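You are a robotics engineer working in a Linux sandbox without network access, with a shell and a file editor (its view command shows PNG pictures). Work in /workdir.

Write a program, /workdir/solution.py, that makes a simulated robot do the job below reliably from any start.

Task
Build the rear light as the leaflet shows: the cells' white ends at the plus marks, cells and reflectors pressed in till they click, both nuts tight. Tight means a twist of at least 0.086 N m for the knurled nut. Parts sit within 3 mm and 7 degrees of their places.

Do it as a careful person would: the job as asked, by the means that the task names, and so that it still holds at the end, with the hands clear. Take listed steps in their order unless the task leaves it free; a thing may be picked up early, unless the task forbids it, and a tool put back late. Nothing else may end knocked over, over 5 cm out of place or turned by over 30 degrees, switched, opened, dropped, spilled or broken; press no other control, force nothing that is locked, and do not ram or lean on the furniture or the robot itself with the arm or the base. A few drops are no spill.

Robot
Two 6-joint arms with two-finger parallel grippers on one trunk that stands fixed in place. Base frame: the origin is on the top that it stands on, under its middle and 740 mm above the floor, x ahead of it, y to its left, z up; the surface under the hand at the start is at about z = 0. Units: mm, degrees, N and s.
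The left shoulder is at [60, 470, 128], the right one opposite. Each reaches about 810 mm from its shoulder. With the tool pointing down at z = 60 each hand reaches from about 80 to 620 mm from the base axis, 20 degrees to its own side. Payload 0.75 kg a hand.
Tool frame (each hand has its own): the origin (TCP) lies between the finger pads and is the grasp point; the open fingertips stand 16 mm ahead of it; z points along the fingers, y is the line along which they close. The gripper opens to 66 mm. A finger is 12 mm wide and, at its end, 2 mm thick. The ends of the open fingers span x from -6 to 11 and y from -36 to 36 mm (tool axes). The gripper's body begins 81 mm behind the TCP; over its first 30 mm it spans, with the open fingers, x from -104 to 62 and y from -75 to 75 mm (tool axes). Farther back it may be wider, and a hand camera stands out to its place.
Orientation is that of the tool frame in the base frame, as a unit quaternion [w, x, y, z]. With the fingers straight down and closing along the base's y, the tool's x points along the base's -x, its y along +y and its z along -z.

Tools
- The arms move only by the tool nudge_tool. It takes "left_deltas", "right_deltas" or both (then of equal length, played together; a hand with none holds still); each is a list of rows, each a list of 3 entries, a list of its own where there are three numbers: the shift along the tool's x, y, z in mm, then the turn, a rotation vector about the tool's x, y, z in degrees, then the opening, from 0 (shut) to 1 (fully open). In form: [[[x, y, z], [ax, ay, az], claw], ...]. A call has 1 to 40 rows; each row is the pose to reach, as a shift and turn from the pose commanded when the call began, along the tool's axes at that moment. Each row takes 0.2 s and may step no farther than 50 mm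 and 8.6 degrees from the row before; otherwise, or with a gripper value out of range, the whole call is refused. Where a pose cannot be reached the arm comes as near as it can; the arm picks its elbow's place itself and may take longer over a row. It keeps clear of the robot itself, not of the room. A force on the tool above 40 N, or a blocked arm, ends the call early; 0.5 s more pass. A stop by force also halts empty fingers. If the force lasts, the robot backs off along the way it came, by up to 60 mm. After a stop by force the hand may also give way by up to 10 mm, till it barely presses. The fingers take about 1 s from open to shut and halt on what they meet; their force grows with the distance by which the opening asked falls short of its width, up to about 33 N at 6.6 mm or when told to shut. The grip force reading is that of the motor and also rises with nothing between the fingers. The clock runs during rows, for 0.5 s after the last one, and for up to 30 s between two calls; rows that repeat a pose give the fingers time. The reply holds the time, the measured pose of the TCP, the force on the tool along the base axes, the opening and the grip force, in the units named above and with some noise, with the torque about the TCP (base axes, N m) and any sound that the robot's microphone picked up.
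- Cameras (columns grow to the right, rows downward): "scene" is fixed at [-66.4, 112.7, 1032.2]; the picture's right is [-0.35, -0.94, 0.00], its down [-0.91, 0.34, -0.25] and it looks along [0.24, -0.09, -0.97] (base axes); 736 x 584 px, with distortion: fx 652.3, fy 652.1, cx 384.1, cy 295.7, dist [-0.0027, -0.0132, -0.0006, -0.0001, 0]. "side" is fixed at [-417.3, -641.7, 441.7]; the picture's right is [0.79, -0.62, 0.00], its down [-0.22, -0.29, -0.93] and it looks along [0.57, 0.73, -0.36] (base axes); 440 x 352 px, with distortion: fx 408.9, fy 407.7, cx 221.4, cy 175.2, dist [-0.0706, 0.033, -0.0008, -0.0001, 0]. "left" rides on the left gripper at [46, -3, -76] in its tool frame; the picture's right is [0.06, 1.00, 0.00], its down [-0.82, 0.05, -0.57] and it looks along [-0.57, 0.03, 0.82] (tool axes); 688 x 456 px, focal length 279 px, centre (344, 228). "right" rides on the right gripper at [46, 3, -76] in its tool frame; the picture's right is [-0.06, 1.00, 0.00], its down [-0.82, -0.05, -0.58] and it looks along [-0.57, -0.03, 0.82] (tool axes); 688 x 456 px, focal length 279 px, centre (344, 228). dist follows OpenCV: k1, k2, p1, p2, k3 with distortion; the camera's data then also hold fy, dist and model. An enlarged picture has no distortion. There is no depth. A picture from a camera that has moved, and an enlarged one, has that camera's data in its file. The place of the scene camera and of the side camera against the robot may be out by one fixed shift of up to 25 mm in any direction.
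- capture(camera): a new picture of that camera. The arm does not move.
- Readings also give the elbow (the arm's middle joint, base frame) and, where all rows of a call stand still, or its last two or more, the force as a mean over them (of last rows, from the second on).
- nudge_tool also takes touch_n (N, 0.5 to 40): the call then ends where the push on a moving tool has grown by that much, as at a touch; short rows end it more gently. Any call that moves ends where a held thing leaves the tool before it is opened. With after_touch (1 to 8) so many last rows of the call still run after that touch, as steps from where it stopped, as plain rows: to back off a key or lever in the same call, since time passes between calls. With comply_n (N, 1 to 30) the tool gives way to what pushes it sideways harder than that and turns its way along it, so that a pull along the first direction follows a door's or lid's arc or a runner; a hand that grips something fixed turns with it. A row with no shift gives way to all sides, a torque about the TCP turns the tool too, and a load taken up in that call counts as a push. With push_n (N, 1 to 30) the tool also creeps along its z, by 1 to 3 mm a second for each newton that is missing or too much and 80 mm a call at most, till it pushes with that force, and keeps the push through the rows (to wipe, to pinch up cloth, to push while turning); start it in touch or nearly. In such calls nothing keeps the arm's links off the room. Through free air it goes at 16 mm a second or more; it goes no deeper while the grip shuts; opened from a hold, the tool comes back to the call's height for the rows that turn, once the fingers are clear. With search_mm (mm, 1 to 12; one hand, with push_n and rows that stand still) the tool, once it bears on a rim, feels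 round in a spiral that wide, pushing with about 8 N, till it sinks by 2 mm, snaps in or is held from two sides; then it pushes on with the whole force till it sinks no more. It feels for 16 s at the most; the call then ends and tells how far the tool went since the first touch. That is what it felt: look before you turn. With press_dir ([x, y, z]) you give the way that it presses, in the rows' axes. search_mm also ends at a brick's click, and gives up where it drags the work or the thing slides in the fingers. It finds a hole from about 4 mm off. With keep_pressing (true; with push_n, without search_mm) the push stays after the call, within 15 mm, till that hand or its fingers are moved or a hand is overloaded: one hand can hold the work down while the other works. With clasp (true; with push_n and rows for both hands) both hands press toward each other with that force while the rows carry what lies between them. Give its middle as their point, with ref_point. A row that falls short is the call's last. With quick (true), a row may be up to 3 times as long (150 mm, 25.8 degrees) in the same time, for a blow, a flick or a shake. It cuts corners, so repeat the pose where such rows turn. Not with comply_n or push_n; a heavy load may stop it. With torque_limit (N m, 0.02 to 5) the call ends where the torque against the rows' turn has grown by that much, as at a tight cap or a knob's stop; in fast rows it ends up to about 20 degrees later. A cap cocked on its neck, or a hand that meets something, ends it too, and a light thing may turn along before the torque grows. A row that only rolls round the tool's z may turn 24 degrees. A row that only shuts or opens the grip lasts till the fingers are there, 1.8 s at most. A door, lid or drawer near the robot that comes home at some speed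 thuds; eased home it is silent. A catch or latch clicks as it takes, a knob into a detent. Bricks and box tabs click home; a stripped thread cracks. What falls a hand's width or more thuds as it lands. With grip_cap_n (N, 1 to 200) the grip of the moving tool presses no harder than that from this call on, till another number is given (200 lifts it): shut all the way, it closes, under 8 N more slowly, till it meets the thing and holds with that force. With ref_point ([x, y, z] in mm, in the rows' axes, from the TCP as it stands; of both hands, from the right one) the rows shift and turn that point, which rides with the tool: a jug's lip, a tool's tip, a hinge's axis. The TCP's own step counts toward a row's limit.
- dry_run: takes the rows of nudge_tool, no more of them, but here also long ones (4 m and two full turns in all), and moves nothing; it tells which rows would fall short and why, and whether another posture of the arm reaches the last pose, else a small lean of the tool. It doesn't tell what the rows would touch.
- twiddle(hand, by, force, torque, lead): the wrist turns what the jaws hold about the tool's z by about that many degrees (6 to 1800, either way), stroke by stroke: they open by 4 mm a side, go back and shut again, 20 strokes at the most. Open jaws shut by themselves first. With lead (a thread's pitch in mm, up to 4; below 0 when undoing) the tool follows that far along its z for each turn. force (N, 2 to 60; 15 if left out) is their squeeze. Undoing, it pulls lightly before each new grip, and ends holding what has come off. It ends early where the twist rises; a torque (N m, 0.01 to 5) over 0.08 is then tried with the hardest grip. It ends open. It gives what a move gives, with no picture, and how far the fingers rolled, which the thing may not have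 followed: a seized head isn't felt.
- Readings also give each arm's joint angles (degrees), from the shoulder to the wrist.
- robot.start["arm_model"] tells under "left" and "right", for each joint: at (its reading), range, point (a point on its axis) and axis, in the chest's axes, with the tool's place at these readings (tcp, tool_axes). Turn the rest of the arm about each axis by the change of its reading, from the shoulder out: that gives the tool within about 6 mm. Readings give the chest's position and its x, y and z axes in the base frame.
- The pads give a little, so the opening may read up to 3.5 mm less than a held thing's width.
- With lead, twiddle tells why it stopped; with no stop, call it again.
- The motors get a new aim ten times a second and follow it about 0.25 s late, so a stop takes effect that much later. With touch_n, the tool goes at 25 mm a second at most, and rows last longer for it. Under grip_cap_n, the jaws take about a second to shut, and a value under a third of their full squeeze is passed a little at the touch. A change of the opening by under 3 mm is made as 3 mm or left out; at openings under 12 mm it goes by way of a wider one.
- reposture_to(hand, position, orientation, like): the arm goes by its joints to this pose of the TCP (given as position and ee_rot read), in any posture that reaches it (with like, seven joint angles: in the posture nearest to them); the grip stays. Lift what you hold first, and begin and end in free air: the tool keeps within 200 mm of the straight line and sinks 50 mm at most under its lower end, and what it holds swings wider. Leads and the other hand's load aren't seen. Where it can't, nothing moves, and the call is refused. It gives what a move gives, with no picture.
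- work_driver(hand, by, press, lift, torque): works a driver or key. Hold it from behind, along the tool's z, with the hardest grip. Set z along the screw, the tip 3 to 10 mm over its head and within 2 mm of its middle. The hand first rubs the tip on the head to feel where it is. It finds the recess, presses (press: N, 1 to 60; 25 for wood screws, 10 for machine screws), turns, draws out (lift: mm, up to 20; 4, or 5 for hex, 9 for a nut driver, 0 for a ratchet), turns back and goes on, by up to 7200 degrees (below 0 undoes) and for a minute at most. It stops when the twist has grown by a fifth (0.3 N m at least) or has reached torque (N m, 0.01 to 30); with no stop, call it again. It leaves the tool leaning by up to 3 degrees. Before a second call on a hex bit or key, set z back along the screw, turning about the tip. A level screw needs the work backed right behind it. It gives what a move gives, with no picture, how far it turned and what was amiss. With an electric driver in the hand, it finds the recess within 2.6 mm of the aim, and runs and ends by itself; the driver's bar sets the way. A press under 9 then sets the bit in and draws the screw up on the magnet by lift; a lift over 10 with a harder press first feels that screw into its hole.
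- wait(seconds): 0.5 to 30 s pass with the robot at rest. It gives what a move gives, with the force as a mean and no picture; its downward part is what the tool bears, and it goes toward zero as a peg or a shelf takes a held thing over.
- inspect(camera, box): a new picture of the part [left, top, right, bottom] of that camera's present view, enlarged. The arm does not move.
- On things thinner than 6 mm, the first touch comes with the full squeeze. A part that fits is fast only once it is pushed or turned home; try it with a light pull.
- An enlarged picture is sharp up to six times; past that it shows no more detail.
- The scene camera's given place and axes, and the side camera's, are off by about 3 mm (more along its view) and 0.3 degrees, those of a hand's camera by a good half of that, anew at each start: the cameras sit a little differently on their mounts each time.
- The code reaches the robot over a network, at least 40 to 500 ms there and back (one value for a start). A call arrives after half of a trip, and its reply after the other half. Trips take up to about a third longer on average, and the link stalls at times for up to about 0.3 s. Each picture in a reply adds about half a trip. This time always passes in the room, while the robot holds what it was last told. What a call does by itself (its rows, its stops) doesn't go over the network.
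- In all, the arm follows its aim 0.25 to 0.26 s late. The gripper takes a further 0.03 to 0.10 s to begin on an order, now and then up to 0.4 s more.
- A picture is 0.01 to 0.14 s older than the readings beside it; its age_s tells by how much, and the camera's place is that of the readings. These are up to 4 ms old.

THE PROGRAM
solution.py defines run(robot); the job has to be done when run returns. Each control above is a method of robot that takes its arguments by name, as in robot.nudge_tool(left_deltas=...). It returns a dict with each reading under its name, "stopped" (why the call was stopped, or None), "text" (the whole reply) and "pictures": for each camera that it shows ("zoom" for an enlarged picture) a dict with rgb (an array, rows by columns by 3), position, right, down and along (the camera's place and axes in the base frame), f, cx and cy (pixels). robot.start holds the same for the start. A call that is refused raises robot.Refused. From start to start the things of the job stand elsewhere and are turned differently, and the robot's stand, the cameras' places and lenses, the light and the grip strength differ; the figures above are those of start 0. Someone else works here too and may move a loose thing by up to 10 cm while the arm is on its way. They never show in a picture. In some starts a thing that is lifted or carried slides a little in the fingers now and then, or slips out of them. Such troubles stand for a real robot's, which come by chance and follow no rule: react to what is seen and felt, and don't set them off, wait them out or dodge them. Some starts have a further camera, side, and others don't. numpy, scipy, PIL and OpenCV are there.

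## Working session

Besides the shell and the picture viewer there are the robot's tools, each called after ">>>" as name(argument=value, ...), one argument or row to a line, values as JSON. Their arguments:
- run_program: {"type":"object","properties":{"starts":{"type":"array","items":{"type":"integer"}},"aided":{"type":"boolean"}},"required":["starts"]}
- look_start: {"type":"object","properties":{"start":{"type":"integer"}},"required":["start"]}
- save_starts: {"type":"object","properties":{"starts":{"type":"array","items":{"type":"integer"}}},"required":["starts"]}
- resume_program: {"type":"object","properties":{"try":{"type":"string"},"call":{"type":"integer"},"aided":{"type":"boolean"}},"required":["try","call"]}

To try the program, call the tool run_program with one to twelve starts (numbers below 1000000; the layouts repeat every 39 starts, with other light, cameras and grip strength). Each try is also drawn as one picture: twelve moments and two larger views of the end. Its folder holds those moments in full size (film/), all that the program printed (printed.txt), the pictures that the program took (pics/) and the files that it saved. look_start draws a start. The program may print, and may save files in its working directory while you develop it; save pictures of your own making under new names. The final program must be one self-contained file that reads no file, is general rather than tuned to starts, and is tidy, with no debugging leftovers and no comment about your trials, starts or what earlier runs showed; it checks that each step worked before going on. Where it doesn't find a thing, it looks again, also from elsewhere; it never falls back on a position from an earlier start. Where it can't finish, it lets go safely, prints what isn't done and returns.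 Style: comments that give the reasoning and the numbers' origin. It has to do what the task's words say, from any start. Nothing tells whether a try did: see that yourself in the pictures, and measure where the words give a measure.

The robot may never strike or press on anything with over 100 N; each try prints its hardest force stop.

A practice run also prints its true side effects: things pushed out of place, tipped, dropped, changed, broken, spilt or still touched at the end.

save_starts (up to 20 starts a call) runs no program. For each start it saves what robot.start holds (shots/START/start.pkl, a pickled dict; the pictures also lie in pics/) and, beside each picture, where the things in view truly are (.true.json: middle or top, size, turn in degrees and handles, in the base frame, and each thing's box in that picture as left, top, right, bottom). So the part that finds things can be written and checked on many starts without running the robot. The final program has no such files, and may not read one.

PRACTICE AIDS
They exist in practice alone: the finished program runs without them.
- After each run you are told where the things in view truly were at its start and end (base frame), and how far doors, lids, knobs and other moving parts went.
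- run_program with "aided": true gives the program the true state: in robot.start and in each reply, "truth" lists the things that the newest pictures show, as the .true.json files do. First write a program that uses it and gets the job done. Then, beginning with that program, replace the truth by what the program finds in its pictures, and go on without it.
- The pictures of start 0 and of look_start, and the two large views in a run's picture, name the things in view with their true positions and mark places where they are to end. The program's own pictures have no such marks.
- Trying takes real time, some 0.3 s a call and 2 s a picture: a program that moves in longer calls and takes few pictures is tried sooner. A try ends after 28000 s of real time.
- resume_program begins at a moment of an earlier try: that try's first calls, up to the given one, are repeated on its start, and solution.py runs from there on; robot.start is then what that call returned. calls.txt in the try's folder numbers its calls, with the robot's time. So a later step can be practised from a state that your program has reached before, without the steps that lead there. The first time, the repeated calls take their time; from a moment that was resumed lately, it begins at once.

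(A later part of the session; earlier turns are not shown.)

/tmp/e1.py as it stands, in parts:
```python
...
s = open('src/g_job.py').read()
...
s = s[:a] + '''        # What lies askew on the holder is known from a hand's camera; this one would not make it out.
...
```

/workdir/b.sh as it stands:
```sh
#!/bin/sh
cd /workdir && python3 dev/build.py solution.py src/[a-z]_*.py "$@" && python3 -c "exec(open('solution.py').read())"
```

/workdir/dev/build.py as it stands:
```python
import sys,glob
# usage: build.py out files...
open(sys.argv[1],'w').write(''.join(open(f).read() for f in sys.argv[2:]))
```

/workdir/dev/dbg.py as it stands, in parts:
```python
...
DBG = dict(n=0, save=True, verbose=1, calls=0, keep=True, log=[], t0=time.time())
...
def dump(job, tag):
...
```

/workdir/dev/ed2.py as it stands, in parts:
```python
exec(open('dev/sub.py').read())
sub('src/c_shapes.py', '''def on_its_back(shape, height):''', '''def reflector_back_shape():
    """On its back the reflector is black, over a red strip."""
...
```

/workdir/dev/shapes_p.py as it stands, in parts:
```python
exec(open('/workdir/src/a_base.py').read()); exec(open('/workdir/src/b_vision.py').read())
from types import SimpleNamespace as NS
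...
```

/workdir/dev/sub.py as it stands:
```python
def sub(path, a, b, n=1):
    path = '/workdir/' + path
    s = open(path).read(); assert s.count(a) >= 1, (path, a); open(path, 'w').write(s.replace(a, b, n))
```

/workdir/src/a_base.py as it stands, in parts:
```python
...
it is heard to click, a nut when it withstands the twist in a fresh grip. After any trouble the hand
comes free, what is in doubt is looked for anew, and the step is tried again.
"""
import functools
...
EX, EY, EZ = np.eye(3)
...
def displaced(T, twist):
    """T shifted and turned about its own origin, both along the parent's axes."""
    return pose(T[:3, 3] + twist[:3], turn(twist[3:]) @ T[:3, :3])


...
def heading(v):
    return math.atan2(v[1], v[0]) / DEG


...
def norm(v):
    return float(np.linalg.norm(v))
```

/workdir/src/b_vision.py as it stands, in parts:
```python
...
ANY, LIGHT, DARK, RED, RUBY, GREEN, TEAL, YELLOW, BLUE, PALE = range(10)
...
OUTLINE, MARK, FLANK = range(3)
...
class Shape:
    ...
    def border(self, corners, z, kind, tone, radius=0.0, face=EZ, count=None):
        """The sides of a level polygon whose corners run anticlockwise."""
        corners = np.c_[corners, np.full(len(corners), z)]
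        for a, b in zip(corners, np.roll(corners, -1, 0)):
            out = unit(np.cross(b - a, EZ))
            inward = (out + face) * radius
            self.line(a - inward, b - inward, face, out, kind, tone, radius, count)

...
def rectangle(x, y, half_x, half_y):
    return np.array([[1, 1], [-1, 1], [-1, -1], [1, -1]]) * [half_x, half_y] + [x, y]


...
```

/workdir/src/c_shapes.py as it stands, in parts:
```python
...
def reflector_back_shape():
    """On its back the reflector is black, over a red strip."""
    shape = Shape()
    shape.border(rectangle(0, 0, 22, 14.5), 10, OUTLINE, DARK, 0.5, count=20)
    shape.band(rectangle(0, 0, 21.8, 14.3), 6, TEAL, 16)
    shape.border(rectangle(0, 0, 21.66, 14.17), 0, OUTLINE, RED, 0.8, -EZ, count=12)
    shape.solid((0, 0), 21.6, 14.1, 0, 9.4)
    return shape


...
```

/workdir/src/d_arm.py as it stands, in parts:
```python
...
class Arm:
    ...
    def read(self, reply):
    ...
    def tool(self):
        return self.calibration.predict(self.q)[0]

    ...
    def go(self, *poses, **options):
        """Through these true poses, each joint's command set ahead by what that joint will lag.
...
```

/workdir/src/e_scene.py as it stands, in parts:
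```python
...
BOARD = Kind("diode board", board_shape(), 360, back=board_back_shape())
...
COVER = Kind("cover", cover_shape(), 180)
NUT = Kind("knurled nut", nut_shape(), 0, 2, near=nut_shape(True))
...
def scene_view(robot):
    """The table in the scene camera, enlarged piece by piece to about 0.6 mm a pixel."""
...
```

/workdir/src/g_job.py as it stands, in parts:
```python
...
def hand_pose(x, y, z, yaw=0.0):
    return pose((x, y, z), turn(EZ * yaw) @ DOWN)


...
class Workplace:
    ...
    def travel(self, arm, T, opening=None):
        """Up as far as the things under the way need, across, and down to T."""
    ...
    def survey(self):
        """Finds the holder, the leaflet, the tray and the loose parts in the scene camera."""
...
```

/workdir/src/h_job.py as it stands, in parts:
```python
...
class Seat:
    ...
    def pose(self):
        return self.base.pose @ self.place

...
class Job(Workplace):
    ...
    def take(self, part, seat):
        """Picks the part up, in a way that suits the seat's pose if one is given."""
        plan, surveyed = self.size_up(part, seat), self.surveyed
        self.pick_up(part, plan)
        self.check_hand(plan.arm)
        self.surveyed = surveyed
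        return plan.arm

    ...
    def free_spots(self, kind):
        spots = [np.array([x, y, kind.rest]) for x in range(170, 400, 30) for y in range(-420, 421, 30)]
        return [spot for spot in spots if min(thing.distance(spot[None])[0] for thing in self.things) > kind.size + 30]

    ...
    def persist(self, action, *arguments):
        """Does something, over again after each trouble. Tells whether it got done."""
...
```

```bash
cd /workdir && python3 - <<'E'
exec(open('dev/sub.py').read())
sub('src/c_shapes.py', '''14.3), 6, TEAL, 16)
    shape.border(rectangle(0, 0, 21.66, 14.17), 0, OUTLINE, RED, 0.8, -EZ, count=12)''', '''14.3), 6, TEAL, 10)
    shape.border(rectangle(0, 0, 21.66, 14.17), 0, OUTLINE, RED, 0.8, -EZ, count=16)''')
E
sed -n 390,425p runs/056_start104/printed.txt | grep -v "lower d" | cut -c1-330; echo; sed -n 418,450p runs/056_start107/printed.txt | grep -v "lower d" | cut -c1-330; echo; sed -n 626,665p runs/056_start107/printed.txt | grep -v "lower d" | cut -c1-200
```

```text
   [67] measure cover share 0.88 n 159 strain 0.5 moved [ 0.03 -0.03 -0.03 -0.19 -0.14 -0.16]
== pick_up cover[ 383. -324.] | call 635 t 1102.8 real 934
   come_down True calls 3 miss [ 0.8  -0.3   0.11]
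   swing 0 open 56.9
   [68] check_hand cover share 0.83 n 139 strain 0.4 moved [-0.09 -0.2  -0.4  -0.11 -0.09 -0.21]
   held right [ 1.93 -0.07 18.21] lean 1 open 56.9
== put_in right cover[315.  16.] | call 647 t 1119.2 real 944
   t 1121.3 call 648 REPLY stopped in row 5 (right hand): the held thing left the tool; the commanded pose is now the measured one
trouble: stopped in row 5 (right hand): the held thing left the tool; the commanded pose is now the measured one
== recover  | call 648 t 1121.3 real 945
== step  | call 652 t 1126.8 real 948
== survey  | call 652 t 1126.8 real 948
    [('holder', [315.0, 16.0, 0.0], 1.0), ('leaflet', [470.0, 75.0, 0.0], 0.81), ('tray', [374.0, 236.0, 0.0], 0.8), ('diode bo', [315.0, 16.0, 30.0], 0.79), ('mirror c', [315.0, 16.0, 39.0], 0.8), ('cell', [315.0, -22.0, 39.0], 0.84), ('cell', [315.0, 54.0, 39.0], 0.81), ('cover', [393.0, -323.0, 0.0], 0.72), ('reflecto', [42.0
== take cover[ 393. -323.] | call 662 t 1135.7 real 966
   [69] measure cover share 0.90 n 162 strain 0.3 moved [-0.84 -0.22 -0.21 -0.05 -0.03  0.04]
   [70] measure cover share 0.88 n 159 strain 0.3 moved [ 0.11  0.01  0.01 -0.11  0.09  0.01]
== pick_up cover[ 393. -323.] | call 665 t 1150.6 real 975
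   come_down True calls 5 miss [ 0.64 -0.73  0.3 ]
   swing 0 open 56.9
   [71] check_hand cover share 0.80 n 134 strain 0.4 moved [-0.01 -0.27 -0.55 -0.07  0.17 -0.  ]
   held right [ 1.8   0.02 18.06] lean 0 open 56.9
== put_in right cover[315.  16.] | call 679 t 1170.3 real 987
   [72] check_hand cover share 0.84 n 141 strain 0.3 moved [ 0.01 -0.03 -0.21  0.14 -0.27 -0.06]
   [73] sight_holder holder share 0.00 n 0 strain 0.0 moved [0. 0. 0. 0. 0. 0.]
   come_down True calls 17 miss [0.4  0.01 0.24]
   [74] check_hand cover share 0.86 n 144 strain 0.3 moved [-0.1   0.    0.15 -0.07 -0.04 -0.06]

   [74] measure nut share 0.91 n 86 strain 0.3 moved [ 0.1  -0.61 -0.18  0.    0.01  0.01]
   [75] measure nut share 0.98 n 92 strain 0.2 moved [ 0.1  -0.05  0.24  0.01  0.02  0.02]
== pick_up knurled nut[ 268. -272.] | call 746 t 1160.4 real 995
   come_down True calls 2 miss [ 0.34 -0.75  0.43]
   swing 0 open 17.1
   [76] check_hand nut share 0.78 n 47 strain 0.2 moved [ 0.05 -0.09  0.31 -0.32  0.03  0.02]
   held right [ 1.41  0.04 18.81] lean 0 open 17.1
== put_in right knurled nut[262.  21.] | call 755 t 1171.8 real 1003
   t 1172.8 call 756 REPLY stopped in row 1 (right hand): the held thing left the tool; the commanded pose is now the measured one
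trouble: stopped in row 1 (right hand): the held thing left the tool; the commanded pose is now the measured one
== recover  | call 756 t 1172.8 real 1004
== step  | call 760 t 1178.1 real 1007
== survey  | call 760 t 1178.1 real 1007
    [('holder', [262.0, -40.0, 0.0], 1.0), ('leaflet', [455.0, 34.0, 0.0], 0.82), ('tray', [322.0, 180.0, 0.0], 0.85), ('diode bo', [262.0, -40.0, 30.0], 0.8), ('mirror c', [262.0, -41.0, 39.0], 0.7), ('cell', [263.0, -78.0, 39.0], 0.86), ('cell', [263.0, -2.0, 39.0], 0.9), ('cover', [263.0, -39.0, 37.0], 0.83), ('knurled ', [27
== take knurled nut[ 270. -268.] | call 777 t 1198.2 real 1032
   [77] measure nut share 0.93 n 88 strain 0.2 moved [ 0.21 -0.49 -0.24  0.01  0.01  0.01]
   [78] measure nut share 0.98 n 93 strain 0.2 moved [ 0.21 -0.13  0.08  0.03 -0.03 -0.02]
== pick_up knurled nut[ 269. -267.] | call 780 t 1207.0 real 1039
   come_down True calls 6 miss [0.16 0.24 0.67]
   swing 0 open 16.4
   [79] check_hand nut share 0.81 n 48 strain 0.5 moved [ 0.07  0.03  0.65  0.24 -0.13 -0.09]
   held right [ 1.96  0.05 18.25] lean 1 open 16.4
== put_in right knurled nut[262.  21.] | call 793 t 1222.1 real 1049
   [80] check_hand nut share 1.00 n 59 strain 0.1 moved [0.01 0.01 0.13 0.01 0.02 0.02]
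   [81] sight_holder holder share 0.87 n 87 strain 1.5 moved [-0.57  0.2   0.36  0.01 -0.02 -0.08]
   come_down True calls 13 miss [ 0.67 -0.28  0.23]
   [82] check_hand nut share 1.00 n 59 strain 0.2 moved [-0.01  0.06 -0.2  -0.21 -0.   -0.  ]

   t 1915.4 call 1183 REPLY heard: snap
== step  | call 1185 t 1919.4 real 1706
== sweep reflector | call 1185 t 1919.4 real 1706
== take reflector[ 223. -460.] | call 1316 t 1989.0 real 1774
   [117] measure reflector share 0.96 n 77 strain 0.4 moved [-0.11  0.11 -0.24  0.03  0.59 -0.88]
   [118] measure reflector share 1.00 n 88 strain 0.9 moved [ 0.36  0.86  1.26 -0.24  0.12  0.04]
== pick_up reflector[ 225. -460.] | call 1545 t 2027.9 real 1828
   come_down True calls 2 miss [ 0.54 -0.48  0.09]
   swing 0 open 26.9
   [119] check_hand reflector share 1.00 n 69 strain 0.7 moved [ 0.07 -0.07  1.02 -0.09 -0.02  0.03]
   held right [ 0.56  0.04 22.56] lean 0 open 26.9
== put_in right reflector[263. -72.] | call 1554 t 2038.5 real 1835
   [120] check_hand reflector share 0.99 n 68 strain 0.2 moved [-0.05  0.05 -0.11  0.03 -0.12 -0.07]
   [121] sight_holder holder share 1.00 n 80 strain 0.3 moved [ 0.04 -0.08  0.07 -0.01 -0.01  0.02]
   come_down True calls 19 miss [0.48 0.03 0.63]
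   [122] check_hand reflector share 0.99 n 68 strain 0.1 moved [-0.01  0.    0.02 -0.06  0.05 -0.01]
   [123] check_cover cover share 0.92 n 100 strain 1.1 moved [-0.16  0.18 -0.24  0.14 -0.04 -0.05]
== make_fast reflector[263. -72.] | call 1587 t 2077.7 real 1882
== inspect_seat reflector[263. -72.] | call 1587 t 2077.7 real 1882
   [124] sight_holder holder share 1.00 n 75 strain 1.3 moved [-0.17 -0.15  0.5  -0.05  0.    0.02]
   [125] check_place reflector share 0.97 n 85 strain 1.6 moved [-0.56  0.95 -0.59 -1.76 -0.41  0.21]
   seat [  0.47 -31.53  58.05   2.14  -0.33  -0.04] offset [0.7  1.25 1.83]
== press_home reflector[263. -72.] | call 1591 t 2080.3 real 1885
   come_down True calls 2 miss [0.89 0.31 0.31]
   t 2099.7 call 1604 REPLY heard: snap
```

```bash
cd /workdir && sed -n 103,110p runs/051_start100/calls.txt; grep -n "call 10[5-9]" runs/051_start100/printed.txt | cut -c1-250; cat > dev/x_elbow.py <<'E'
def run(robot):
    job = Job(robot)
    for arm in job.arms: print(arm.name, np.round(arm.q, 1), np.round(arm.tool[:3, 3]))
    for arm in job.arms:
        print(job.persist(job.park, arm), arm.name, np.round(arm.q, 1), np.round(arm.tool[:3, 3]), arm.in_step)
E
./b.sh dev/x_elbow.py
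```

```text
103 258.8 s reposture_to
104 260.2 s nudge_tool
105 260.8 s inspect
106 262.6 s reposture_to
107 264.1 s nudge_tool
108 264.6 s inspect
109 266.1 s nudge_tool
110 267.7 s nudge_tool
20:   t 264.1 call 107 REPLY left hand out of reach, approached as far as the arm can: row 2 (row 2: joint 3 at its end (1 is at the shoulder); short by 15.0 mm and 0.0 degrees)
21:== take reflector[ 164. -344.] | call 108 t 264.1 real 176
```

>>> resume_program(
  try="051_start100",
  call=107,
)

```text
start 100: the program ran to its end; ended at 292 s after 9 calls; force stops 1, the hardest at 40 N; side effects: none; picture: runs/057_start100/film.png
truly, at the start (base frame, mm): diode board middle [332.0, -15.0, 7.0], turned 46.0 degrees; mirror cup middle [50.0, 131.0, 5.0], turned 1.0 degrees; light cover middle [315.0, -219.0, 11.0], turned -94.0 degrees; battery cell middle [306.0, 114.0, 7.0], turned -152.0 degrees; prism reflector middle [25.0, -241.0, 5.0], turned -10.0 degrees; knurled nut middle [144.0, -93.0, 6.0], turned -124.0 degrees; battery cell middle [345.0, 182.0, 7.0], turned 146.0 degrees; prism reflector middle [160.0, -343.0, 5.0], turned -173.0 degrees; knurled nut middle [94.0, -177.0, 6.0], turned 166.0 degrees; rear light leaflet middle [537.0, -20.0, 133.0], turned -86.0 degrees
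truly, at the end (base frame, mm): diode board middle [237.0, -200.0, 7.0], turned 73.0 degrees; mirror cup middle [371.0, 20.0, 5.0], turned 44.0 degrees; light cover middle [315.0, -219.0, 11.0], turned -94.0 degrees; battery cell middle [306.0, 114.0, 7.0], turned -152.0 degrees; prism reflector middle [25.0, -241.0, 5.0], turned -10.0 degrees; knurled nut middle [144.0, -93.0, 6.0], turned -124.0 degrees; battery cell middle [345.0, 182.0, 7.0], turned 146.0 degrees; prism reflector middle [160.0, -343.0, 5.0], turned -173.0 degrees; knurled nut middle [94.0, -177.0, 6.0], turned 166.0 degrees; carrier clip box middle [610.0, 500.0, 55.0], turned -88.0 degrees
left [ 67.   60.7   4.3 -21.7 117.8  20.6] [334.  -9. 161.]
right [-35.4 -13.3 100.4  -1.9  91.1 -35. ] [ 297. -647.  250.]
trouble: stopped in row 12 (left hand): the force on the tool passed its limit at 40 N (the readings are from after the stop); the commanded pose is now the measured one
True left [-35.  -11.5  98.3   0.9  92.3 -35.2] [309. 641. 251.] True
True right [-35.  -11.5  98.2   0.2  93.  -35.2] [ 306. -641.  251.] True
```

```bash
cd /workdir && python3 - <<'E'
exec(open('dev/sub.py').read())
sub('src/a_base.py', '''comes free, what is in doubt is looked for anew, and the step is tried again.
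''', '''comes free, what is in doubt is looked for anew, and the step is tried again; a flat part that has
slipped from the fingers onto its back is first rolled over.
''')
E
./b.sh && wc -l solution.py && awk 'length > 120 {print FILENAME": "FNR": "length}' solution.py; grep -n "DBG\|pickle\|open(\|print(" solution.py; python3 -m pyflakes solution.py 2>&1 | head; cp solution.py dev/solution_v12.py; rm -rf src_old12; cp -r src src_old12
```

```text
1993 solution.py
1956:                print(f"trouble: {trouble}")
1984:                print(f"not done: {kind.name} ({done} of {len(places)} fitted)")
1992:        print("not done: the hand is not clear of the work")
python3.13: No module named pyflakes
```

>>> run_program(
  starts=[124,125,126,127,128,129,130,131,132,133,134,135],
)

```text
start 124: the program ran to its end; ended at 1106 s after 697 calls; force stops 0; side effects: none; picture: runs/058_start124/film.png
truly, at the start (base frame, mm): diode board middle [226.0, 240.0, 7.0], turned 0.0 degrees; mirror cup middle [333.0, 154.0, 5.0], turned -150.0 degrees; light cover middle [313.0, -299.0, 11.0], turned -161.0 degrees; battery cell middle [471.0, 323.0, 7.0], turned 150.0 degrees; prism reflector middle [105.0, -319.0, 5.0], turned -64.0 degrees; knurled nut middle [199.0, -98.0, 6.0], turned 27.0 degrees; battery cell middle [439.0, 200.0, 7.0], turned 93.0 degrees; prism reflector middle [293.0, -433.0, 5.0], turned 76.0 degrees; knurled nut middle [356.0, -172.0, 6.0], turned 91.0 degrees; rear light leaflet middle [560.0, -46.0, 133.0], turned -83.0 degrees
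truly, at the end (base frame, mm): diode board middle [260.0, 60.0, 37.0], turned -90.0 degrees; mirror cup middle [259.0, 60.0, 44.0], turned -151.0 degrees; light cover middle [261.0, 60.0, 49.0], turned -90.0 degrees; prism reflector middle [261.0, 93.0, 62.0], turned 90.0 degrees; knurled nut middle [260.0, -1.0, 63.0], turned 59.0 degrees; battery cell middle [260.0, 22.0, 39.0], turned -90.0 degrees; prism reflector middle [260.0, 28.0, 62.0], turned 90.0 degrees; knurled nut middle [260.0, 121.0, 63.0], turned 121.0 degrees

start 125: the program ran to its end; ended at 1116 s after 691 calls; force stops 0; side effects: none; picture: runs/058_start125/film.png
truly, at the start (base frame, mm): diode board middle [412.0, 199.0, 7.0], turned -35.0 degrees; mirror cup middle [77.0, 51.0, 5.0], turned -172.0 degrees; light cover middle [363.0, -200.0, 11.0], turned -58.0 degrees; battery cell middle [262.0, 196.0, 10.0], turned 85.0 degrees; prism reflector middle [9.0, -256.0, 5.0], turned 36.0 degrees; knurled nut middle [177.0, -85.0, 6.0], turned 90.0 degrees; battery cell middle [413.0, 83.0, 7.0], turned 37.0 degrees; prism reflector middle [193.0, -291.0, 5.0], turned 57.0 degrees; knurled nut middle [157.0, -153.0, 6.0], turned -3.0 degrees; rear light leaflet middle [585.0, 52.0, 133.0], turned -90.0 degrees
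truly, at the end (base frame, mm): mirror cup middle [260.0, 10.0, 44.0], turned -173.0 degrees; light cover middle [260.0, 10.0, 49.0], turned 90.0 degrees; battery cell middle [259.0, -28.0, 40.0], turned -90.0 degrees; prism reflector middle [260.0, -23.0, 62.0], turned 90.0 degrees; knurled nut middle [260.0, 71.0, 63.0], turned -148.0 degrees; battery cell middle [259.0, 48.0, 39.0], turned -90.0 degrees; prism reflector middle [260.0, 42.0, 62.0], turned 90.0 degrees; knurled nut middle [260.0, -51.0, 63.0], turned 13.0 degrees; carrier clip box middle [660.0, 500.0, 55.0], turned -88.0 degrees

start 126: the program ran to its end; ended at 1155 s after 709 calls; force stops 0; side effects: none; picture: runs/058_start126/film.png
truly, at the start (base frame, mm): diode board middle [130.0, 279.0, 7.0], turned -180.0 degrees; mirror cup middle [246.0, 206.0, 5.0], turned -46.0 degrees; light cover middle [442.0, -248.0, 11.0], turned 164.0 degrees; battery cell middle [459.0, 327.0, 7.0], turned 150.0 degrees; prism reflector middle [175.0, -199.0, 5.0], turned 26.0 degrees; knurled nut middle [311.0, -64.0, 6.0], turned 112.0 degrees; battery cell middle [379.0, 208.0, 7.0], turned 9.0 degrees; prism reflector middle [256.0, -345.0, 5.0], turned 62.0 degrees; knurled nut middle [352.0, -108.0, 6.0], turned -52.0 degrees; rear light leaflet middle [579.0, 39.0, 133.0], turned -98.0 degrees
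truly, at the end (base frame, mm): diode board middle [260.0, 60.0, 37.0], turned -90.0 degrees; mirror cup middle [260.0, 60.0, 44.0], turned -46.0 degrees; light cover middle [260.0, 60.0, 49.0], turned -90.0 degrees; battery cell middle [259.0, 22.0, 39.0], turned -90.0 degrees; prism reflector middle [260.0, 28.0, 62.0], turned 90.0 degrees; knurled nut middle [260.0, -1.0, 63.0], turned -172.0 degrees; battery cell middle [260.0, 98.0, 39.0], turned -90.0 degrees; prism reflector middle [260.0, 93.0, 62.0], turned 90.0 degrees; knurled nut middle [260.0, 121.0, 63.0], turned 26.0 degrees; scrap tray middle [215.0, 950.0, 15.0], turned -90.0 degrees; rusty sprocket middle [350.0, 970.0, 6.0], turned -80.0 degrees; carrier clip box middle [660.0, 550.0, 55.0], turned -88.0 degrees

start 127: the program ran to its end; ended at 1242 s after 752 calls; force stops 0; side effects: none; picture: runs/058_start127/film.png
truly, at the start (base frame, mm): diode board middle [129.0, 127.0, 7.0], turned 61.0 degrees; mirror cup middle [162.0, 14.0, 5.0], turned -103.0 degrees; light cover middle [391.0, -287.0, 11.0], turned 175.0 degrees; battery cell middle [538.0, 184.0, 7.0], turned 119.0 degrees; prism reflector middle [24.0, -132.0, 5.0], turned -94.0 degrees; knurled nut middle [396.0, -122.0, 6.0], turned 126.0 degrees; battery cell middle [277.0, 248.0, 7.0], turned -134.0 degrees; prism reflector middle [103.0, -220.0, 5.0], turned -10.0 degrees; knurled nut middle [308.0, -168.0, 6.0], turned -132.0 degrees; rear light leaflet middle [629.0, -78.0, 133.0], turned -89.0 degrees
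truly, at the end (base frame, mm): diode board middle [309.0, 11.0, 37.0], turned -90.0 degrees; mirror cup middle [310.0, 11.0, 44.0], turned -103.0 degrees; light cover middle [310.0, 9.0, 49.0], turned -90.0 degrees; battery cell middle [311.0, -28.0, 39.0], turned -90.0 degrees; prism reflector middle [310.0, 42.0, 62.0], turned -90.0 degrees; knurled nut middle [310.0, 71.0, 63.0], turned 174.0 degrees; battery cell middle [310.0, 48.0, 40.0], turned -89.0 degrees; prism reflector middle [310.0, -23.0, 62.0], turned 91.0 degrees; knurled nut middle [310.0, -51.0, 63.0], turned 83.0 degrees; scrap tray middle [265.0, 900.0, 15.0], turned -90.0 degrees; rusty sprocket middle [400.0, 920.0, 6.0], turned -80.0 degrees

start 128: the program ran to its end; ended at 1107 s after 722 calls; force stops 0; side effects: none; picture: runs/058_start128/film.png
truly, at the start (base frame, mm): diode board middle [162.0, 50.0, 7.0], turned -178.0 degrees; mirror cup middle [210.0, 261.0, 5.0], turned 95.0 degrees; light cover middle [394.0, -218.0, 11.0], turned 29.0 degrees; battery cell middle [261.0, 178.0, 7.0], turned 28.0 degrees; prism reflector middle [211.0, -178.0, 5.0], turned -22.0 degrees; knurled nut middle [159.0, -53.0, 6.0], turned 17.0 degrees; battery cell middle [358.0, 172.0, 12.0], turned -152.0 degrees; prism reflector middle [177.0, -378.0, 5.0], turned -172.0 degrees; knurled nut middle [208.0, -233.0, 6.0], turned 152.0 degrees; rear light leaflet middle [627.0, -67.0, 133.0], turned -80.0 degrees
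truly, at the end (base frame, mm): diode board middle [310.0, 9.0, 37.0], turned -90.0 degrees; mirror cup middle [310.0, 9.0, 44.0], turned 96.0 degrees; light cover middle [311.0, 10.0, 49.0], turned 90.0 degrees; battery cell middle [311.0, -28.0, 39.0], turned -90.0 degrees; prism reflector middle [311.0, -22.0, 62.0], turned -89.0 degrees; knurled nut middle [310.0, 71.0, 63.0], turned -41.0 degrees; battery cell middle [310.0, 48.0, 39.0], turned -90.0 degrees; prism reflector middle [310.0, 43.0, 62.0], turned 90.0 degrees; knurled nut middle [310.0, -51.0, 63.0], turned 63.0 degrees

start 129: the program ran to its end; ended at 1055 s after 678 calls; force stops 0; side effects: none; picture: runs/058_start129/film.png
truly, at the start (base frame, mm): diode board middle [259.0, -195.0, 7.0], turned 114.0 degrees; mirror cup middle [177.0, 207.0, 5.0], turned -32.0 degrees; light cover middle [194.0, -330.0, 11.0], turned 122.0 degrees; battery cell middle [387.0, 94.0, 7.0], turned -94.0 degrees; prism reflector middle [331.0, -208.0, 5.0], turned -60.0 degrees; knurled nut middle [374.0, -59.0, 6.0], turned -133.0 degrees; battery cell middle [438.0, -74.0, 7.0], turned -52.0 degrees; prism reflector middle [380.0, -294.0, 5.0], turned -160.0 degrees; knurled nut middle [414.0, -199.0, 6.0], turned -86.0 degrees; carrier clip box middle [710.0, 450.0, 55.0], turned -88.0 degrees; lens wipe box middle [710.0, 325.0, 38.0], turned -94.0 degrees; scrap tray middle [265.0, 850.0, 15.0], turned -90.0 degrees
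truly, at the end (base frame, mm): diode board middle [310.0, -40.0, 37.0], turned -90.0 degrees; mirror cup middle [310.0, -40.0, 44.0], turned -17.0 degrees; light cover middle [310.0, -39.0, 49.0], turned -90.0 degrees; battery cell middle [309.0, -78.0, 39.0], turned -90.0 degrees; prism reflector middle [310.0, -72.0, 62.0], turned 90.0 degrees; knurled nut middle [310.0, 21.0, 63.0], turned 144.0 degrees; battery cell middle [310.0, -2.0, 39.0], turned -90.0 degrees; prism reflector middle [310.0, -7.0, 62.0], turned -90.0 degrees; knurled nut middle [310.0, -101.0, 63.0], turned -82.0 degrees; scrap tray middle [265.0, 850.0, 15.0], turned -90.0 degrees

start 130: the program ran to its end; ended at 1245 s after 1109 calls; force stops 0; side effects: none; picture: runs/058_start130/film.png
truly, at the start (base frame, mm): diode board middle [412.0, 325.0, 7.0], turned -75.0 degrees; mirror cup middle [206.0, 263.0, 5.0], turned 20.0 degrees; light cover middle [357.0, -239.0, 11.0], turned -118.0 degrees; battery cell middle [181.0, 189.0, 7.0], turned -50.0 degrees; prism reflector middle [178.0, -193.0, 5.0], turned 133.0 degrees; knurled nut middle [257.0, -77.0, 6.0], turned -17.0 degrees; battery cell middle [274.0, 195.0, 7.0], turned -140.0 degrees; prism reflector middle [239.0, -292.0, 5.0], turned -10.0 degrees; knurled nut middle [123.0, -113.0, 6.0], turned 136.0 degrees; rear light leaflet middle [574.0, -47.0, 133.0], turned -90.0 degrees
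truly, at the end (base frame, mm): diode board middle [259.0, 61.0, 37.0], turned -90.0 degrees; mirror cup middle [259.0, 61.0, 44.0], turned 24.0 degrees; light cover middle [260.0, 61.0, 49.0], turned -90.0 degrees; battery cell middle [260.0, 22.0, 39.0], turned -90.0 degrees; prism reflector middle [260.0, 28.0, 62.0], turned -90.0 degrees; knurled nut middle [260.0, -1.0, 63.0], turned -16.0 degrees; battery cell middle [260.0, 98.0, 39.0], turned -90.0 degrees; prism reflector middle [260.0, 93.0, 62.0], turned -90.0 degrees; knurled nut middle [260.0, 121.0, 63.0], turned 168.0 degrees; carrier clip box middle [660.0, 550.0, 55.0], turned -88.0 degrees
trouble: the diode board does not go in

start 131: the program ran to its end; ended at 1132 s after 699 calls; force stops 0; side effects: none; picture: runs/058_start131/film.png
truly, at the start (base frame, mm): diode board middle [378.0, 171.0, 7.0], turned -45.0 degrees; mirror cup middle [288.0, 374.0, 5.0], turned 105.0 degrees; light cover middle [345.0, -262.0, 11.0], turned -102.0 degrees; battery cell middle [172.0, 250.0, 7.0], turned -148.0 degrees; prism reflector middle [3.0, -200.0, 5.0], turned -58.0 degrees; knurled nut middle [257.0, -161.0, 6.0], turned -5.0 degrees; battery cell middle [365.0, 86.0, 7.0], turned 117.0 degrees; prism reflector middle [175.0, -308.0, 5.0], turned -52.0 degrees; knurled nut middle [224.0, -109.0, 6.0], turned -92.0 degrees; rear light leaflet middle [557.0, 24.0, 133.0], turned -94.0 degrees
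truly, at the end (base frame, mm): diode board middle [260.0, 10.0, 37.0], turned -91.0 degrees; light cover middle [261.0, 11.0, 49.0], turned -90.0 degrees; battery cell middle [259.0, 48.0, 40.0], turned -90.0 degrees; prism reflector middle [261.0, -22.0, 62.0], turned -90.0 degrees; knurled nut middle [260.0, 71.0, 63.0], turned 68.0 degrees; battery cell middle [261.0, -28.0, 39.0], turned -90.0 degrees; prism reflector middle [260.0, 43.0, 62.0], turned 90.0 degrees; knurled nut middle [260.0, -51.0, 63.0], turned 172.0 degrees; scrap tray middle [215.0, 900.0, 15.0], turned -90.0 degrees; rusty sprocket middle [350.0, 920.0, 6.0], turned -80.0 degrees; carrier clip box middle [660.0, 500.0, 55.0], turned -88.0 degrees
trouble: the fingers did not shut on the cell

start 132: the program ran to its end; ended at 1130 s after 724 calls; force stops 0; side effects: none; picture: runs/058_start132/film.png
truly, at the start (base frame, mm): diode board middle [-1.0, 208.0, 7.0], turned -160.0 degrees; mirror cup middle [222.0, 213.0, 5.0], turned 5.0 degrees; light cover middle [300.0, 25.0, 11.0], turned 77.0 degrees; battery cell middle [331.0, 267.0, 7.0], turned 89.0 degrees; prism reflector middle [208.0, -163.0, 5.0], turned 171.0 degrees; knurled nut middle [88.0, -78.0, 6.0], turned -56.0 degrees; battery cell middle [118.0, 210.0, 7.0], turned -23.0 degrees; prism reflector middle [105.0, -168.0, 5.0], turned -72.0 degrees; knurled nut middle [134.0, -56.0, 6.0], turned 104.0 degrees; rear light leaflet middle [491.0, 78.0, 133.0], turned -96.0 degrees; lens wipe box middle [560.0, 425.0, 38.0], turned -94.0 degrees; carrier clip box middle [560.0, 550.0, 55.0], turned -88.0 degrees
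truly, at the end (base frame, mm): diode board middle [159.0, 59.0, 37.0], turned -90.0 degrees; mirror cup middle [159.0, 59.0, 44.0], turned -41.0 degrees; light cover middle [160.0, 61.0, 49.0], turned 90.0 degrees; battery cell middle [160.0, 22.0, 40.0], turned -90.0 degrees; prism reflector middle [160.0, 28.0, 62.0], turned -90.0 degrees; knurled nut middle [160.0, 121.0, 63.0], turned -68.0 degrees; battery cell middle [160.0, 98.0, 39.0], turned -89.0 degrees; prism reflector middle [160.0, 93.0, 62.0], turned -90.0 degrees; knurled nut middle [160.0, -1.0, 63.0], turned 103.0 degrees; carrier clip box middle [560.0, 550.0, 55.0], turned -88.0 degrees; lens wipe box middle [560.0, 425.0, 38.0], turned -94.0 degrees; rusty sprocket middle [250.0, 970.0, 6.0], turned -80.0 degrees; scrap tray middle [115.0, 950.0, 15.0], turned -90.0 degrees

start 133: the program ran to its end; ended at 1159 s after 646 calls; force stops 0; side effects: none; picture: runs/058_start133/film.png
truly, at the start (base frame, mm): diode board middle [421.0, -77.0, 7.0], turned -156.0 degrees; mirror cup middle [233.0, -42.0, 5.0], turned 125.0 degrees; light cover middle [347.0, -212.0, 11.0], turned 165.0 degrees; battery cell middle [171.0, 202.0, 7.0], turned 13.0 degrees; prism reflector middle [311.0, -297.0, 5.0], turned -95.0 degrees; knurled nut middle [197.0, -181.0, 6.0], turned 104.0 degrees; battery cell middle [407.0, 52.0, 7.0], turned 121.0 degrees; prism reflector middle [328.0, -431.0, 5.0], turned 178.0 degrees; knurled nut middle [75.0, -214.0, 6.0], turned 58.0 degrees; rear light leaflet middle [597.0, -25.0, 133.0], turned -99.0 degrees
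truly, at the end (base frame, mm): diode board middle [310.0, -39.0, 37.0], turned -90.0 degrees; mirror cup middle [310.0, -39.0, 44.0], turned 125.0 degrees; light cover middle [309.0, -40.0, 49.0], turned -90.0 degrees; battery cell middle [309.0, -2.0, 40.0], turned -90.0 degrees; prism reflector middle [310.0, -72.0, 62.0], turned -90.0 degrees; knurled nut middle [310.0, -101.0, 63.0], turned 120.0 degrees; battery cell middle [310.0, -78.0, 39.0], turned -90.0 degrees; prism reflector middle [309.0, -7.0, 62.0], turned -90.0 degrees; knurled nut middle [310.0, 21.0, 63.0], turned 0.0 degrees

start 134: the program ran to its end; ended at 1173 s after 650 calls; force stops 0; side effects: none; picture: runs/058_start134/film.png
truly, at the start (base frame, mm): diode board middle [209.0, 232.0, 7.0], turned -129.0 degrees; mirror cup middle [102.0, 178.0, 5.0], turned 112.0 degrees; light cover middle [356.0, 0.0, 11.0], turned 100.0 degrees; battery cell middle [311.0, 241.0, 11.0], turned 129.0 degrees; prism reflector middle [43.0, -226.0, 5.0], turned 99.0 degrees; knurled nut middle [102.0, -192.0, 6.0], turned 15.0 degrees; battery cell middle [226.0, 114.0, 7.0], turned -173.0 degrees; prism reflector middle [217.0, -487.0, 5.0], turned 3.0 degrees; knurled nut middle [200.0, -223.0, 6.0], turned -90.0 degrees; rear light leaflet middle [592.0, 49.0, 133.0], turned -89.0 degrees; lens wipe box middle [660.0, 325.0, 38.0], turned -94.0 degrees
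truly, at the end (base frame, mm): diode board middle [260.0, -39.0, 37.0], turned -90.0 degrees; mirror cup middle [261.0, -39.0, 44.0], turned 112.0 degrees; light cover middle [260.0, -41.0, 49.0], turned 90.0 degrees; battery cell middle [259.0, -2.0, 39.0], turned -90.0 degrees; prism reflector middle [260.0, -8.0, 62.0], turned 90.0 degrees; knurled nut middle [260.0, -101.0, 63.0], turned -44.0 degrees; battery cell middle [260.0, -78.0, 39.0], turned -90.0 degrees; prism reflector middle [260.0, -73.0, 62.0], turned 90.0 degrees; knurled nut middle [260.0, 21.0, 63.0], turned -72.0 degrees; scrap tray middle [215.0, 850.0, 15.0], turned -90.0 degrees; rusty sprocket middle [350.0, 870.0, 6.0], turned -80.0 degrees; new sprocket middle [240.0, 1010.0, 6.0], turned -65.0 degrees; carrier clip box middle [660.0, 450.0, 55.0], turned -88.0 degrees
trouble: the cell is not where it was seen

start 135: the program ran to its end; ended at 1181 s after 865 calls; force stops 0; side effects: none; picture: runs/058_start135/film.png
truly, at the start (base frame, mm): diode board middle [156.0, 170.0, 7.0], turned -119.0 degrees; mirror cup middle [171.0, 276.0, 5.0], turned -107.0 degrees; light cover middle [388.0, -53.0, 11.0], turned 54.0 degrees; battery cell middle [402.0, 378.0, 7.0], turned -17.0 degrees; prism reflector middle [223.0, -168.0, 5.0], turned -93.0 degrees; knurled nut middle [161.0, 32.0, 6.0], turned -44.0 degrees; battery cell middle [369.0, 128.0, 7.0], turned -161.0 degrees; prism reflector middle [285.0, -231.0, 5.0], turned 91.0 degrees; knurled nut middle [60.0, -85.0, 6.0], turned 115.0 degrees; rear light leaflet middle [595.0, 42.0, 133.0], turned -84.0 degrees
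truly, at the end (base frame, mm): diode board middle [260.0, 60.0, 37.0], turned -90.0 degrees; mirror cup middle [260.0, 61.0, 44.0], turned -106.0 degrees; light cover middle [260.0, 61.0, 49.0], turned 90.0 degrees; battery cell middle [259.0, 22.0, 39.0], turned -90.0 degrees; prism reflector middle [260.0, 93.0, 62.0], turned -90.0 degrees; knurled nut middle [260.0, -1.0, 63.0], turned 152.0 degrees; battery cell middle [259.0, 98.0, 39.0], turned -90.0 degrees; prism reflector middle [260.0, 28.0, 62.0], turned 90.0 degrees; knurled nut middle [260.0, 121.0, 63.0], turned 83.0 degrees; scrap tray middle [215.0, 950.0, 15.0], turned -90.0 degrees; carrier clip box middle [660.0, 550.0, 55.0], turned -88.0 degrees; rusty sprocket middle [350.0, 970.0, 6.0], turned -80.0 degrees
```

```bash
cd /workdir && ls runs/058_start124/film | tr '\n' ' '; cat dev/mo.py; for s in 124 125 131 130 135; do echo; echo $s; awk '{print $4}' runs/058_start$s/calls.txt | sort | uniq -c | tr '\n' ' '; done
```

```text
00_0s.png 01_48s.png 02_86s.png 03_126s.png 04_179s.png 05_249s.png 06_390s.png 07_539s.png 08_706s.png 09_833s.png 10_974s.png 11_1106s.png import cv2,sys,numpy as np,glob
# usage: mo.py out ncols scale files...
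out,nc,sc=sys.argv[1],int(sys.argv[2]),float(sys.argv[3])
ims=[]
for f in sys.argv[4:]:
    i=cv2.imread(f); 
    i=(255*(i/255.)**0.7).astype(np.uint8)
    i=cv2.resize(i,(int(688*sc),int(688*sc*i.shape[0]/i.shape[1])),interpolation=cv2.INTER_AREA); cv2.putText(i,f.split('/')[-1][:-4],(4,14),0,.45,(0,255,255),1); ims.append(i)
H=max(i.shape[0] for i in ims); ims=[np.pad(i,((0,H-i.shape[0]),(0,0),(0,0))) for i in ims]
while len(ims)%nc: ims.append(ims[0]*0)
cv2.imwrite(out,np.vstack([np.hstack(ims[k:k+nc]) for k in range(0,len(ims),nc)]))

124
     46 capture      15 dry_run      67 inspect     558 nudge_tool      11 reposture_to 
125
     46 capture      14 dry_run      63 inspect     560 nudge_tool       8 reposture_to 
131
     48 capture      10 dry_run      74 inspect     556 nudge_tool      11 reposture_to 
130
     47 capture     330 dry_run      68 inspect     649 nudge_tool      15 reposture_to 
135
     46 capture     192 dry_run      65 inspect     547 nudge_tool      15 reposture_to 
```

```bash
cd /workdir && cat > dev/precover.py <<'E'
import sys,glob,json,os,cv2,numpy as np
# the wide hand picture that looks at the holder after the second cell is in (the last one without the cover)
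out=[]
for run in sys.argv[1:]:
    best=None
    for f in sorted(glob.glob(f'runs/{run}/pics/*.png'), key=lambda f:int(os.path.basename(f).split('_')[0])):
        if not f.endswith(('left.png','right.png')): continue
        im=cv2.imread(f); h=cv2.cvtColor(im,cv2.COLOR_BGR2HSV)
        blue=((h[...,0]>100)&(h[...,0]<125)&(h[...,1]>120)).mean()
        teal=((h[...,0]>75)&(h[...,0]<100)&(h[...,1]>130)&(h[...,2]>50)).mean()
        green=((h[...,0]>50)&(h[...,0]<75)&(h[...,1]>90)).mean()
        if blue>0.03 and (best is None or teal+green>best[0]): best=(teal+green,f)
    out.append(best[1])
print(*out)
E
python3 dev/mo.py dev/a.png 3 0.7 $(python3 dev/precover.py 058_start124 058_start125 058_start131)
```

```text
Traceback (most recent call last):
  File "/workdir/dev/precover.py", line 13, in <module>
    out.append(best[1])
               ~~~~^^^
TypeError: 'NoneType' object is not subscriptable
Traceback (most recent call last):
  File "/workdir/dev/mo.py", line 9, in <module>
    H=max(i.shape[0] for i in ims); ims=[np.pad(i,((0,H-i.shape[0]),(0,0),(0,0))) for i in ims]
ValueError: max() iterable argument is empty
```

View /workdir/dev/a.png

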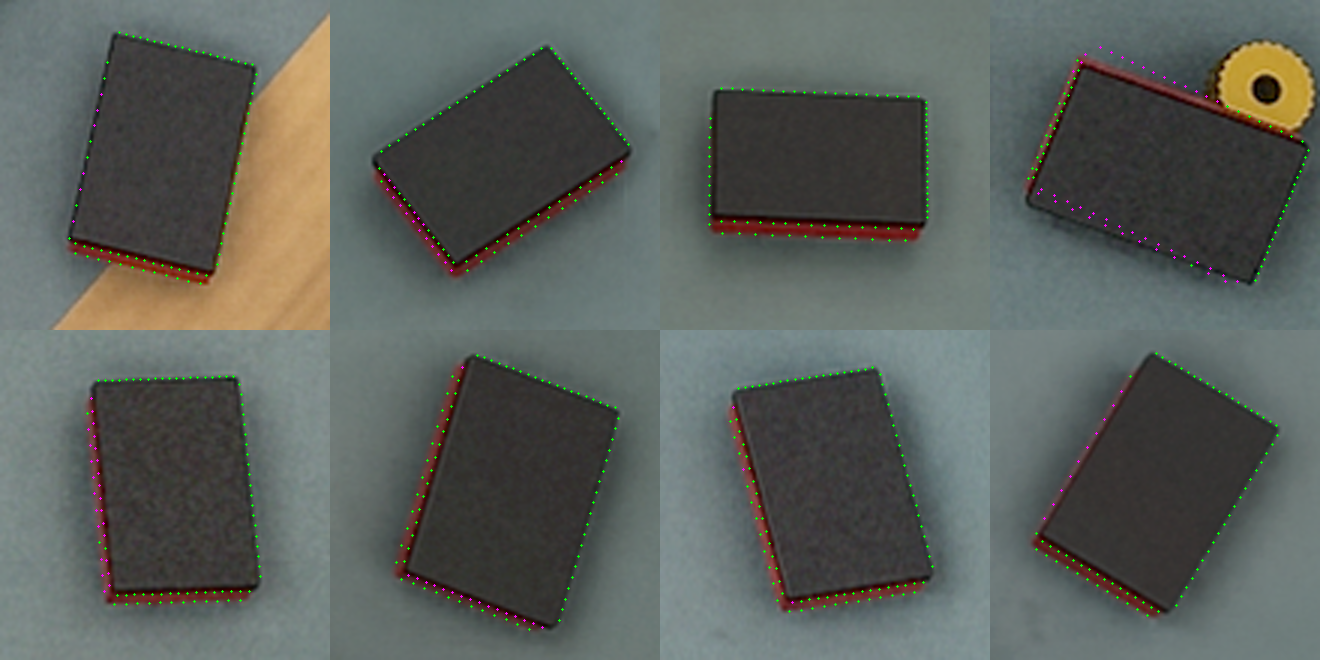

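```bash
cd /workdir && F=""; for s in 124 125 131; do f=$(ls runs/058_start$s/pics | grep "_right.png" | sort -n | sed -n 4p); F="$F runs/058_start$s/pics/$f"; done; echo $F; python3 dev/mo.py dev/b.png 3 0.75 $F
```

```text
runs/058_start124/pics/268_right.png runs/058_start125/pics/285_right.png runs/058_start131/pics/293_right.png
```

View /workdir/dev/b.png

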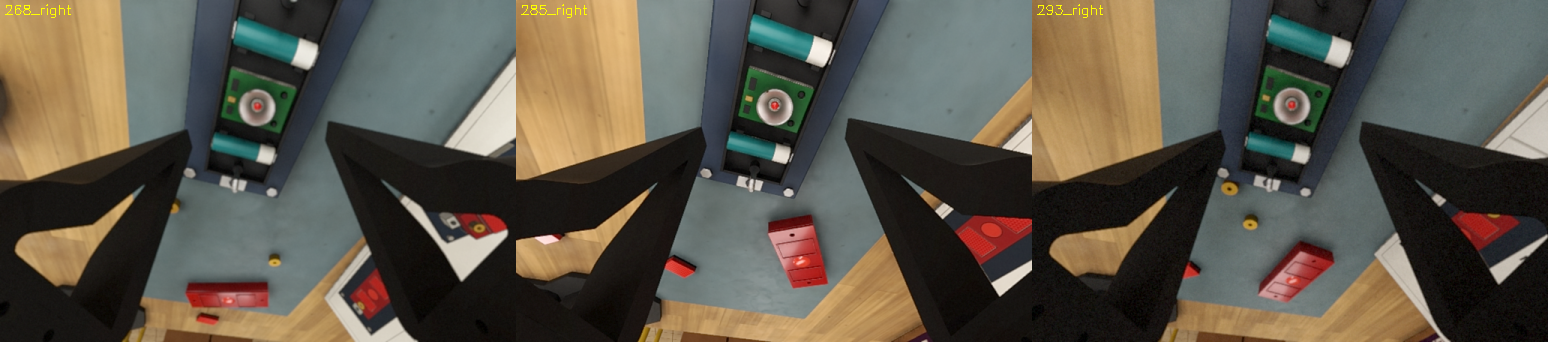

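```bash
cd /workdir && cat dev/x_drop.py | cut -c1-220; cat > dev/x_nut.py <<'E'
def build(self):
    for n in range(8):
        def drop():
            if not self.surveyed: self.survey()
            parts = [p for p in self.loose if p.kind is NUT]
            if not parts: return
            part = parts[n % len(parts)]
            arm = self.take(part, None)
            spots = sorted(self.free_spots(COVER) or self.free_spots(BOARD), key=lambda s: norm(s[:2] - (250, -120)))
            T = hand_pose(*spots[0][:2], 105, heading(arm.tool[:3, 1]) - 90)
            self.travel(arm, T)
            arm.load = None
            arm.go(displaced(T, [0, 25, 0, 0, 0, 0]), displaced(T, [10, 110, 0, 0, 0, 0]), opening=30)
            self.surveyed = False
            self.survey()
            v = scene_view(self.robot)
            pickle.dump(dict(view={k: x for k, x in v.__dict__.items() if k != "smooth"}, camera=self.scene_camera, at=T, fixed=[(t.kind.name, t.pose) for t in self.things]), open(f"nut{n}.pkl", "wb"))
            print("DROP", n, T[:2, 3].round(), [(p.pose[:2, 3].round().tolist(), round(float(p.quality), 2)) for p in self.loose if p.kind is NUT])
        self.persist(drop)
Job.build = build
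Job.report = lambda self: None
DBG["verbose"] = 0
E
./b.sh dev/dbg.py dev/x_nut.py
```

```text
DBG["verbose"] = 0; DBG["save"] = False
def build(self):
    rng = np.random.default_rng(int(self.holder.pose[0, 3] * 10))
    for kind in (BOARD, CUP, REFLECTOR, REFLECTOR, NUT, NUT):
        try:
            parts = [p for p in self.loose if p.kind is kind and not getattr(p, "used", False)]
            if not parts: continue
            part = parts[0]; part.used = True
            arm = self.take(part, None)
            spots = [np.array([x, y, 0.]) for x in range(170, 400, 30) for y in range(-270, 271, 30) if y * arm.side > -60]
            spot = max(spots, key=lambda s: min(75, min(t.distance(s[None])[0] for t in self.things)) - 0.01 * abs(norm(s - shoulder(arm.side)) - 400))
            h = heading(spot - shoulder(arm.side))
            T = pose(spot + 95 * EZ, turn(EZ * h) @ DOWN @ turn(EY * 0))
            opts = [pose(spot + 110 * EZ, turn(EZ * (h + y)) @ DOWN @ turn(EY * l)) for y in (0, 180, 90, -90) for l in (-75, 75)]
            opts = [P for P in opts if arm.effort(P) < math.inf and carry(P, BODY)[:, 2].min() > 25 and clearance(P, [66], self.things) > 8]
            P = min(opts, key=arm.effort)
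            self.travel(arm, at_height(T, 160))
            arm.go(at_height(P, 160)); arm.go(P)
            arm.load = None
            arm.set_fingers(66, hold=5)
            arm.go(at_height(P, 170)); arm.go(at_height(T, 150))
            r = self.robot.capture(camera=arm.name)
            t = min((t for t in r["truth"] if kind.name in t["name"]), key=lambda t: norm(np.array(t["centre"][:2]) - spot[:2]), default=None)
            print("DROP", kind.name, spot, t)
            if t:
                c = np.array(t["centre"], float); part.pose = pose((*c[:2], 0)); self.loose.append(part)
                for yaw in (0, 100):
                    self.travel(arm, arm.within_reach(hand_pose(c[0], c[1], 75, h + yaw)), 66)
                    v = arm.look(carry(inverse(arm.camera), c + 28 * np.array([[1,1,0],[1,-1,0],[-1,1,0],[-1,-1,0]])))
                    n = DBG["n"] = DBG["n"] + 1
                    cv2.imwrite(f"drop{n:03d}.png", v.rgb[:, :, ::-1])
                    pickle.dump(dict(kind=kind.name, view=v.__dict__, camera=arm.camera, truth=t), open(f"drop{n:03d}.pkl", "wb"))
        except Exception as e:
            traceback.print_exc(); print("FAIL", e)
            try: self.recover()
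            except Exception: pass
    self.use(None)
    v = scene_view(self.robot); r = self.robot.capture(camera="scene")
    cv2.imwrite("dropscene.png", v.rgb[:, :, ::-1])
    pickle.dump(dict(view={k: x for k, x in v.__dict__.items() if k != "smooth"}, camera=self.scene_camera, truth=r["truth"], fixed=[(t.kind.name, t.pose) for t in self.fixed]), open("dropscene.pkl", "wb"))
Job.build = build
```

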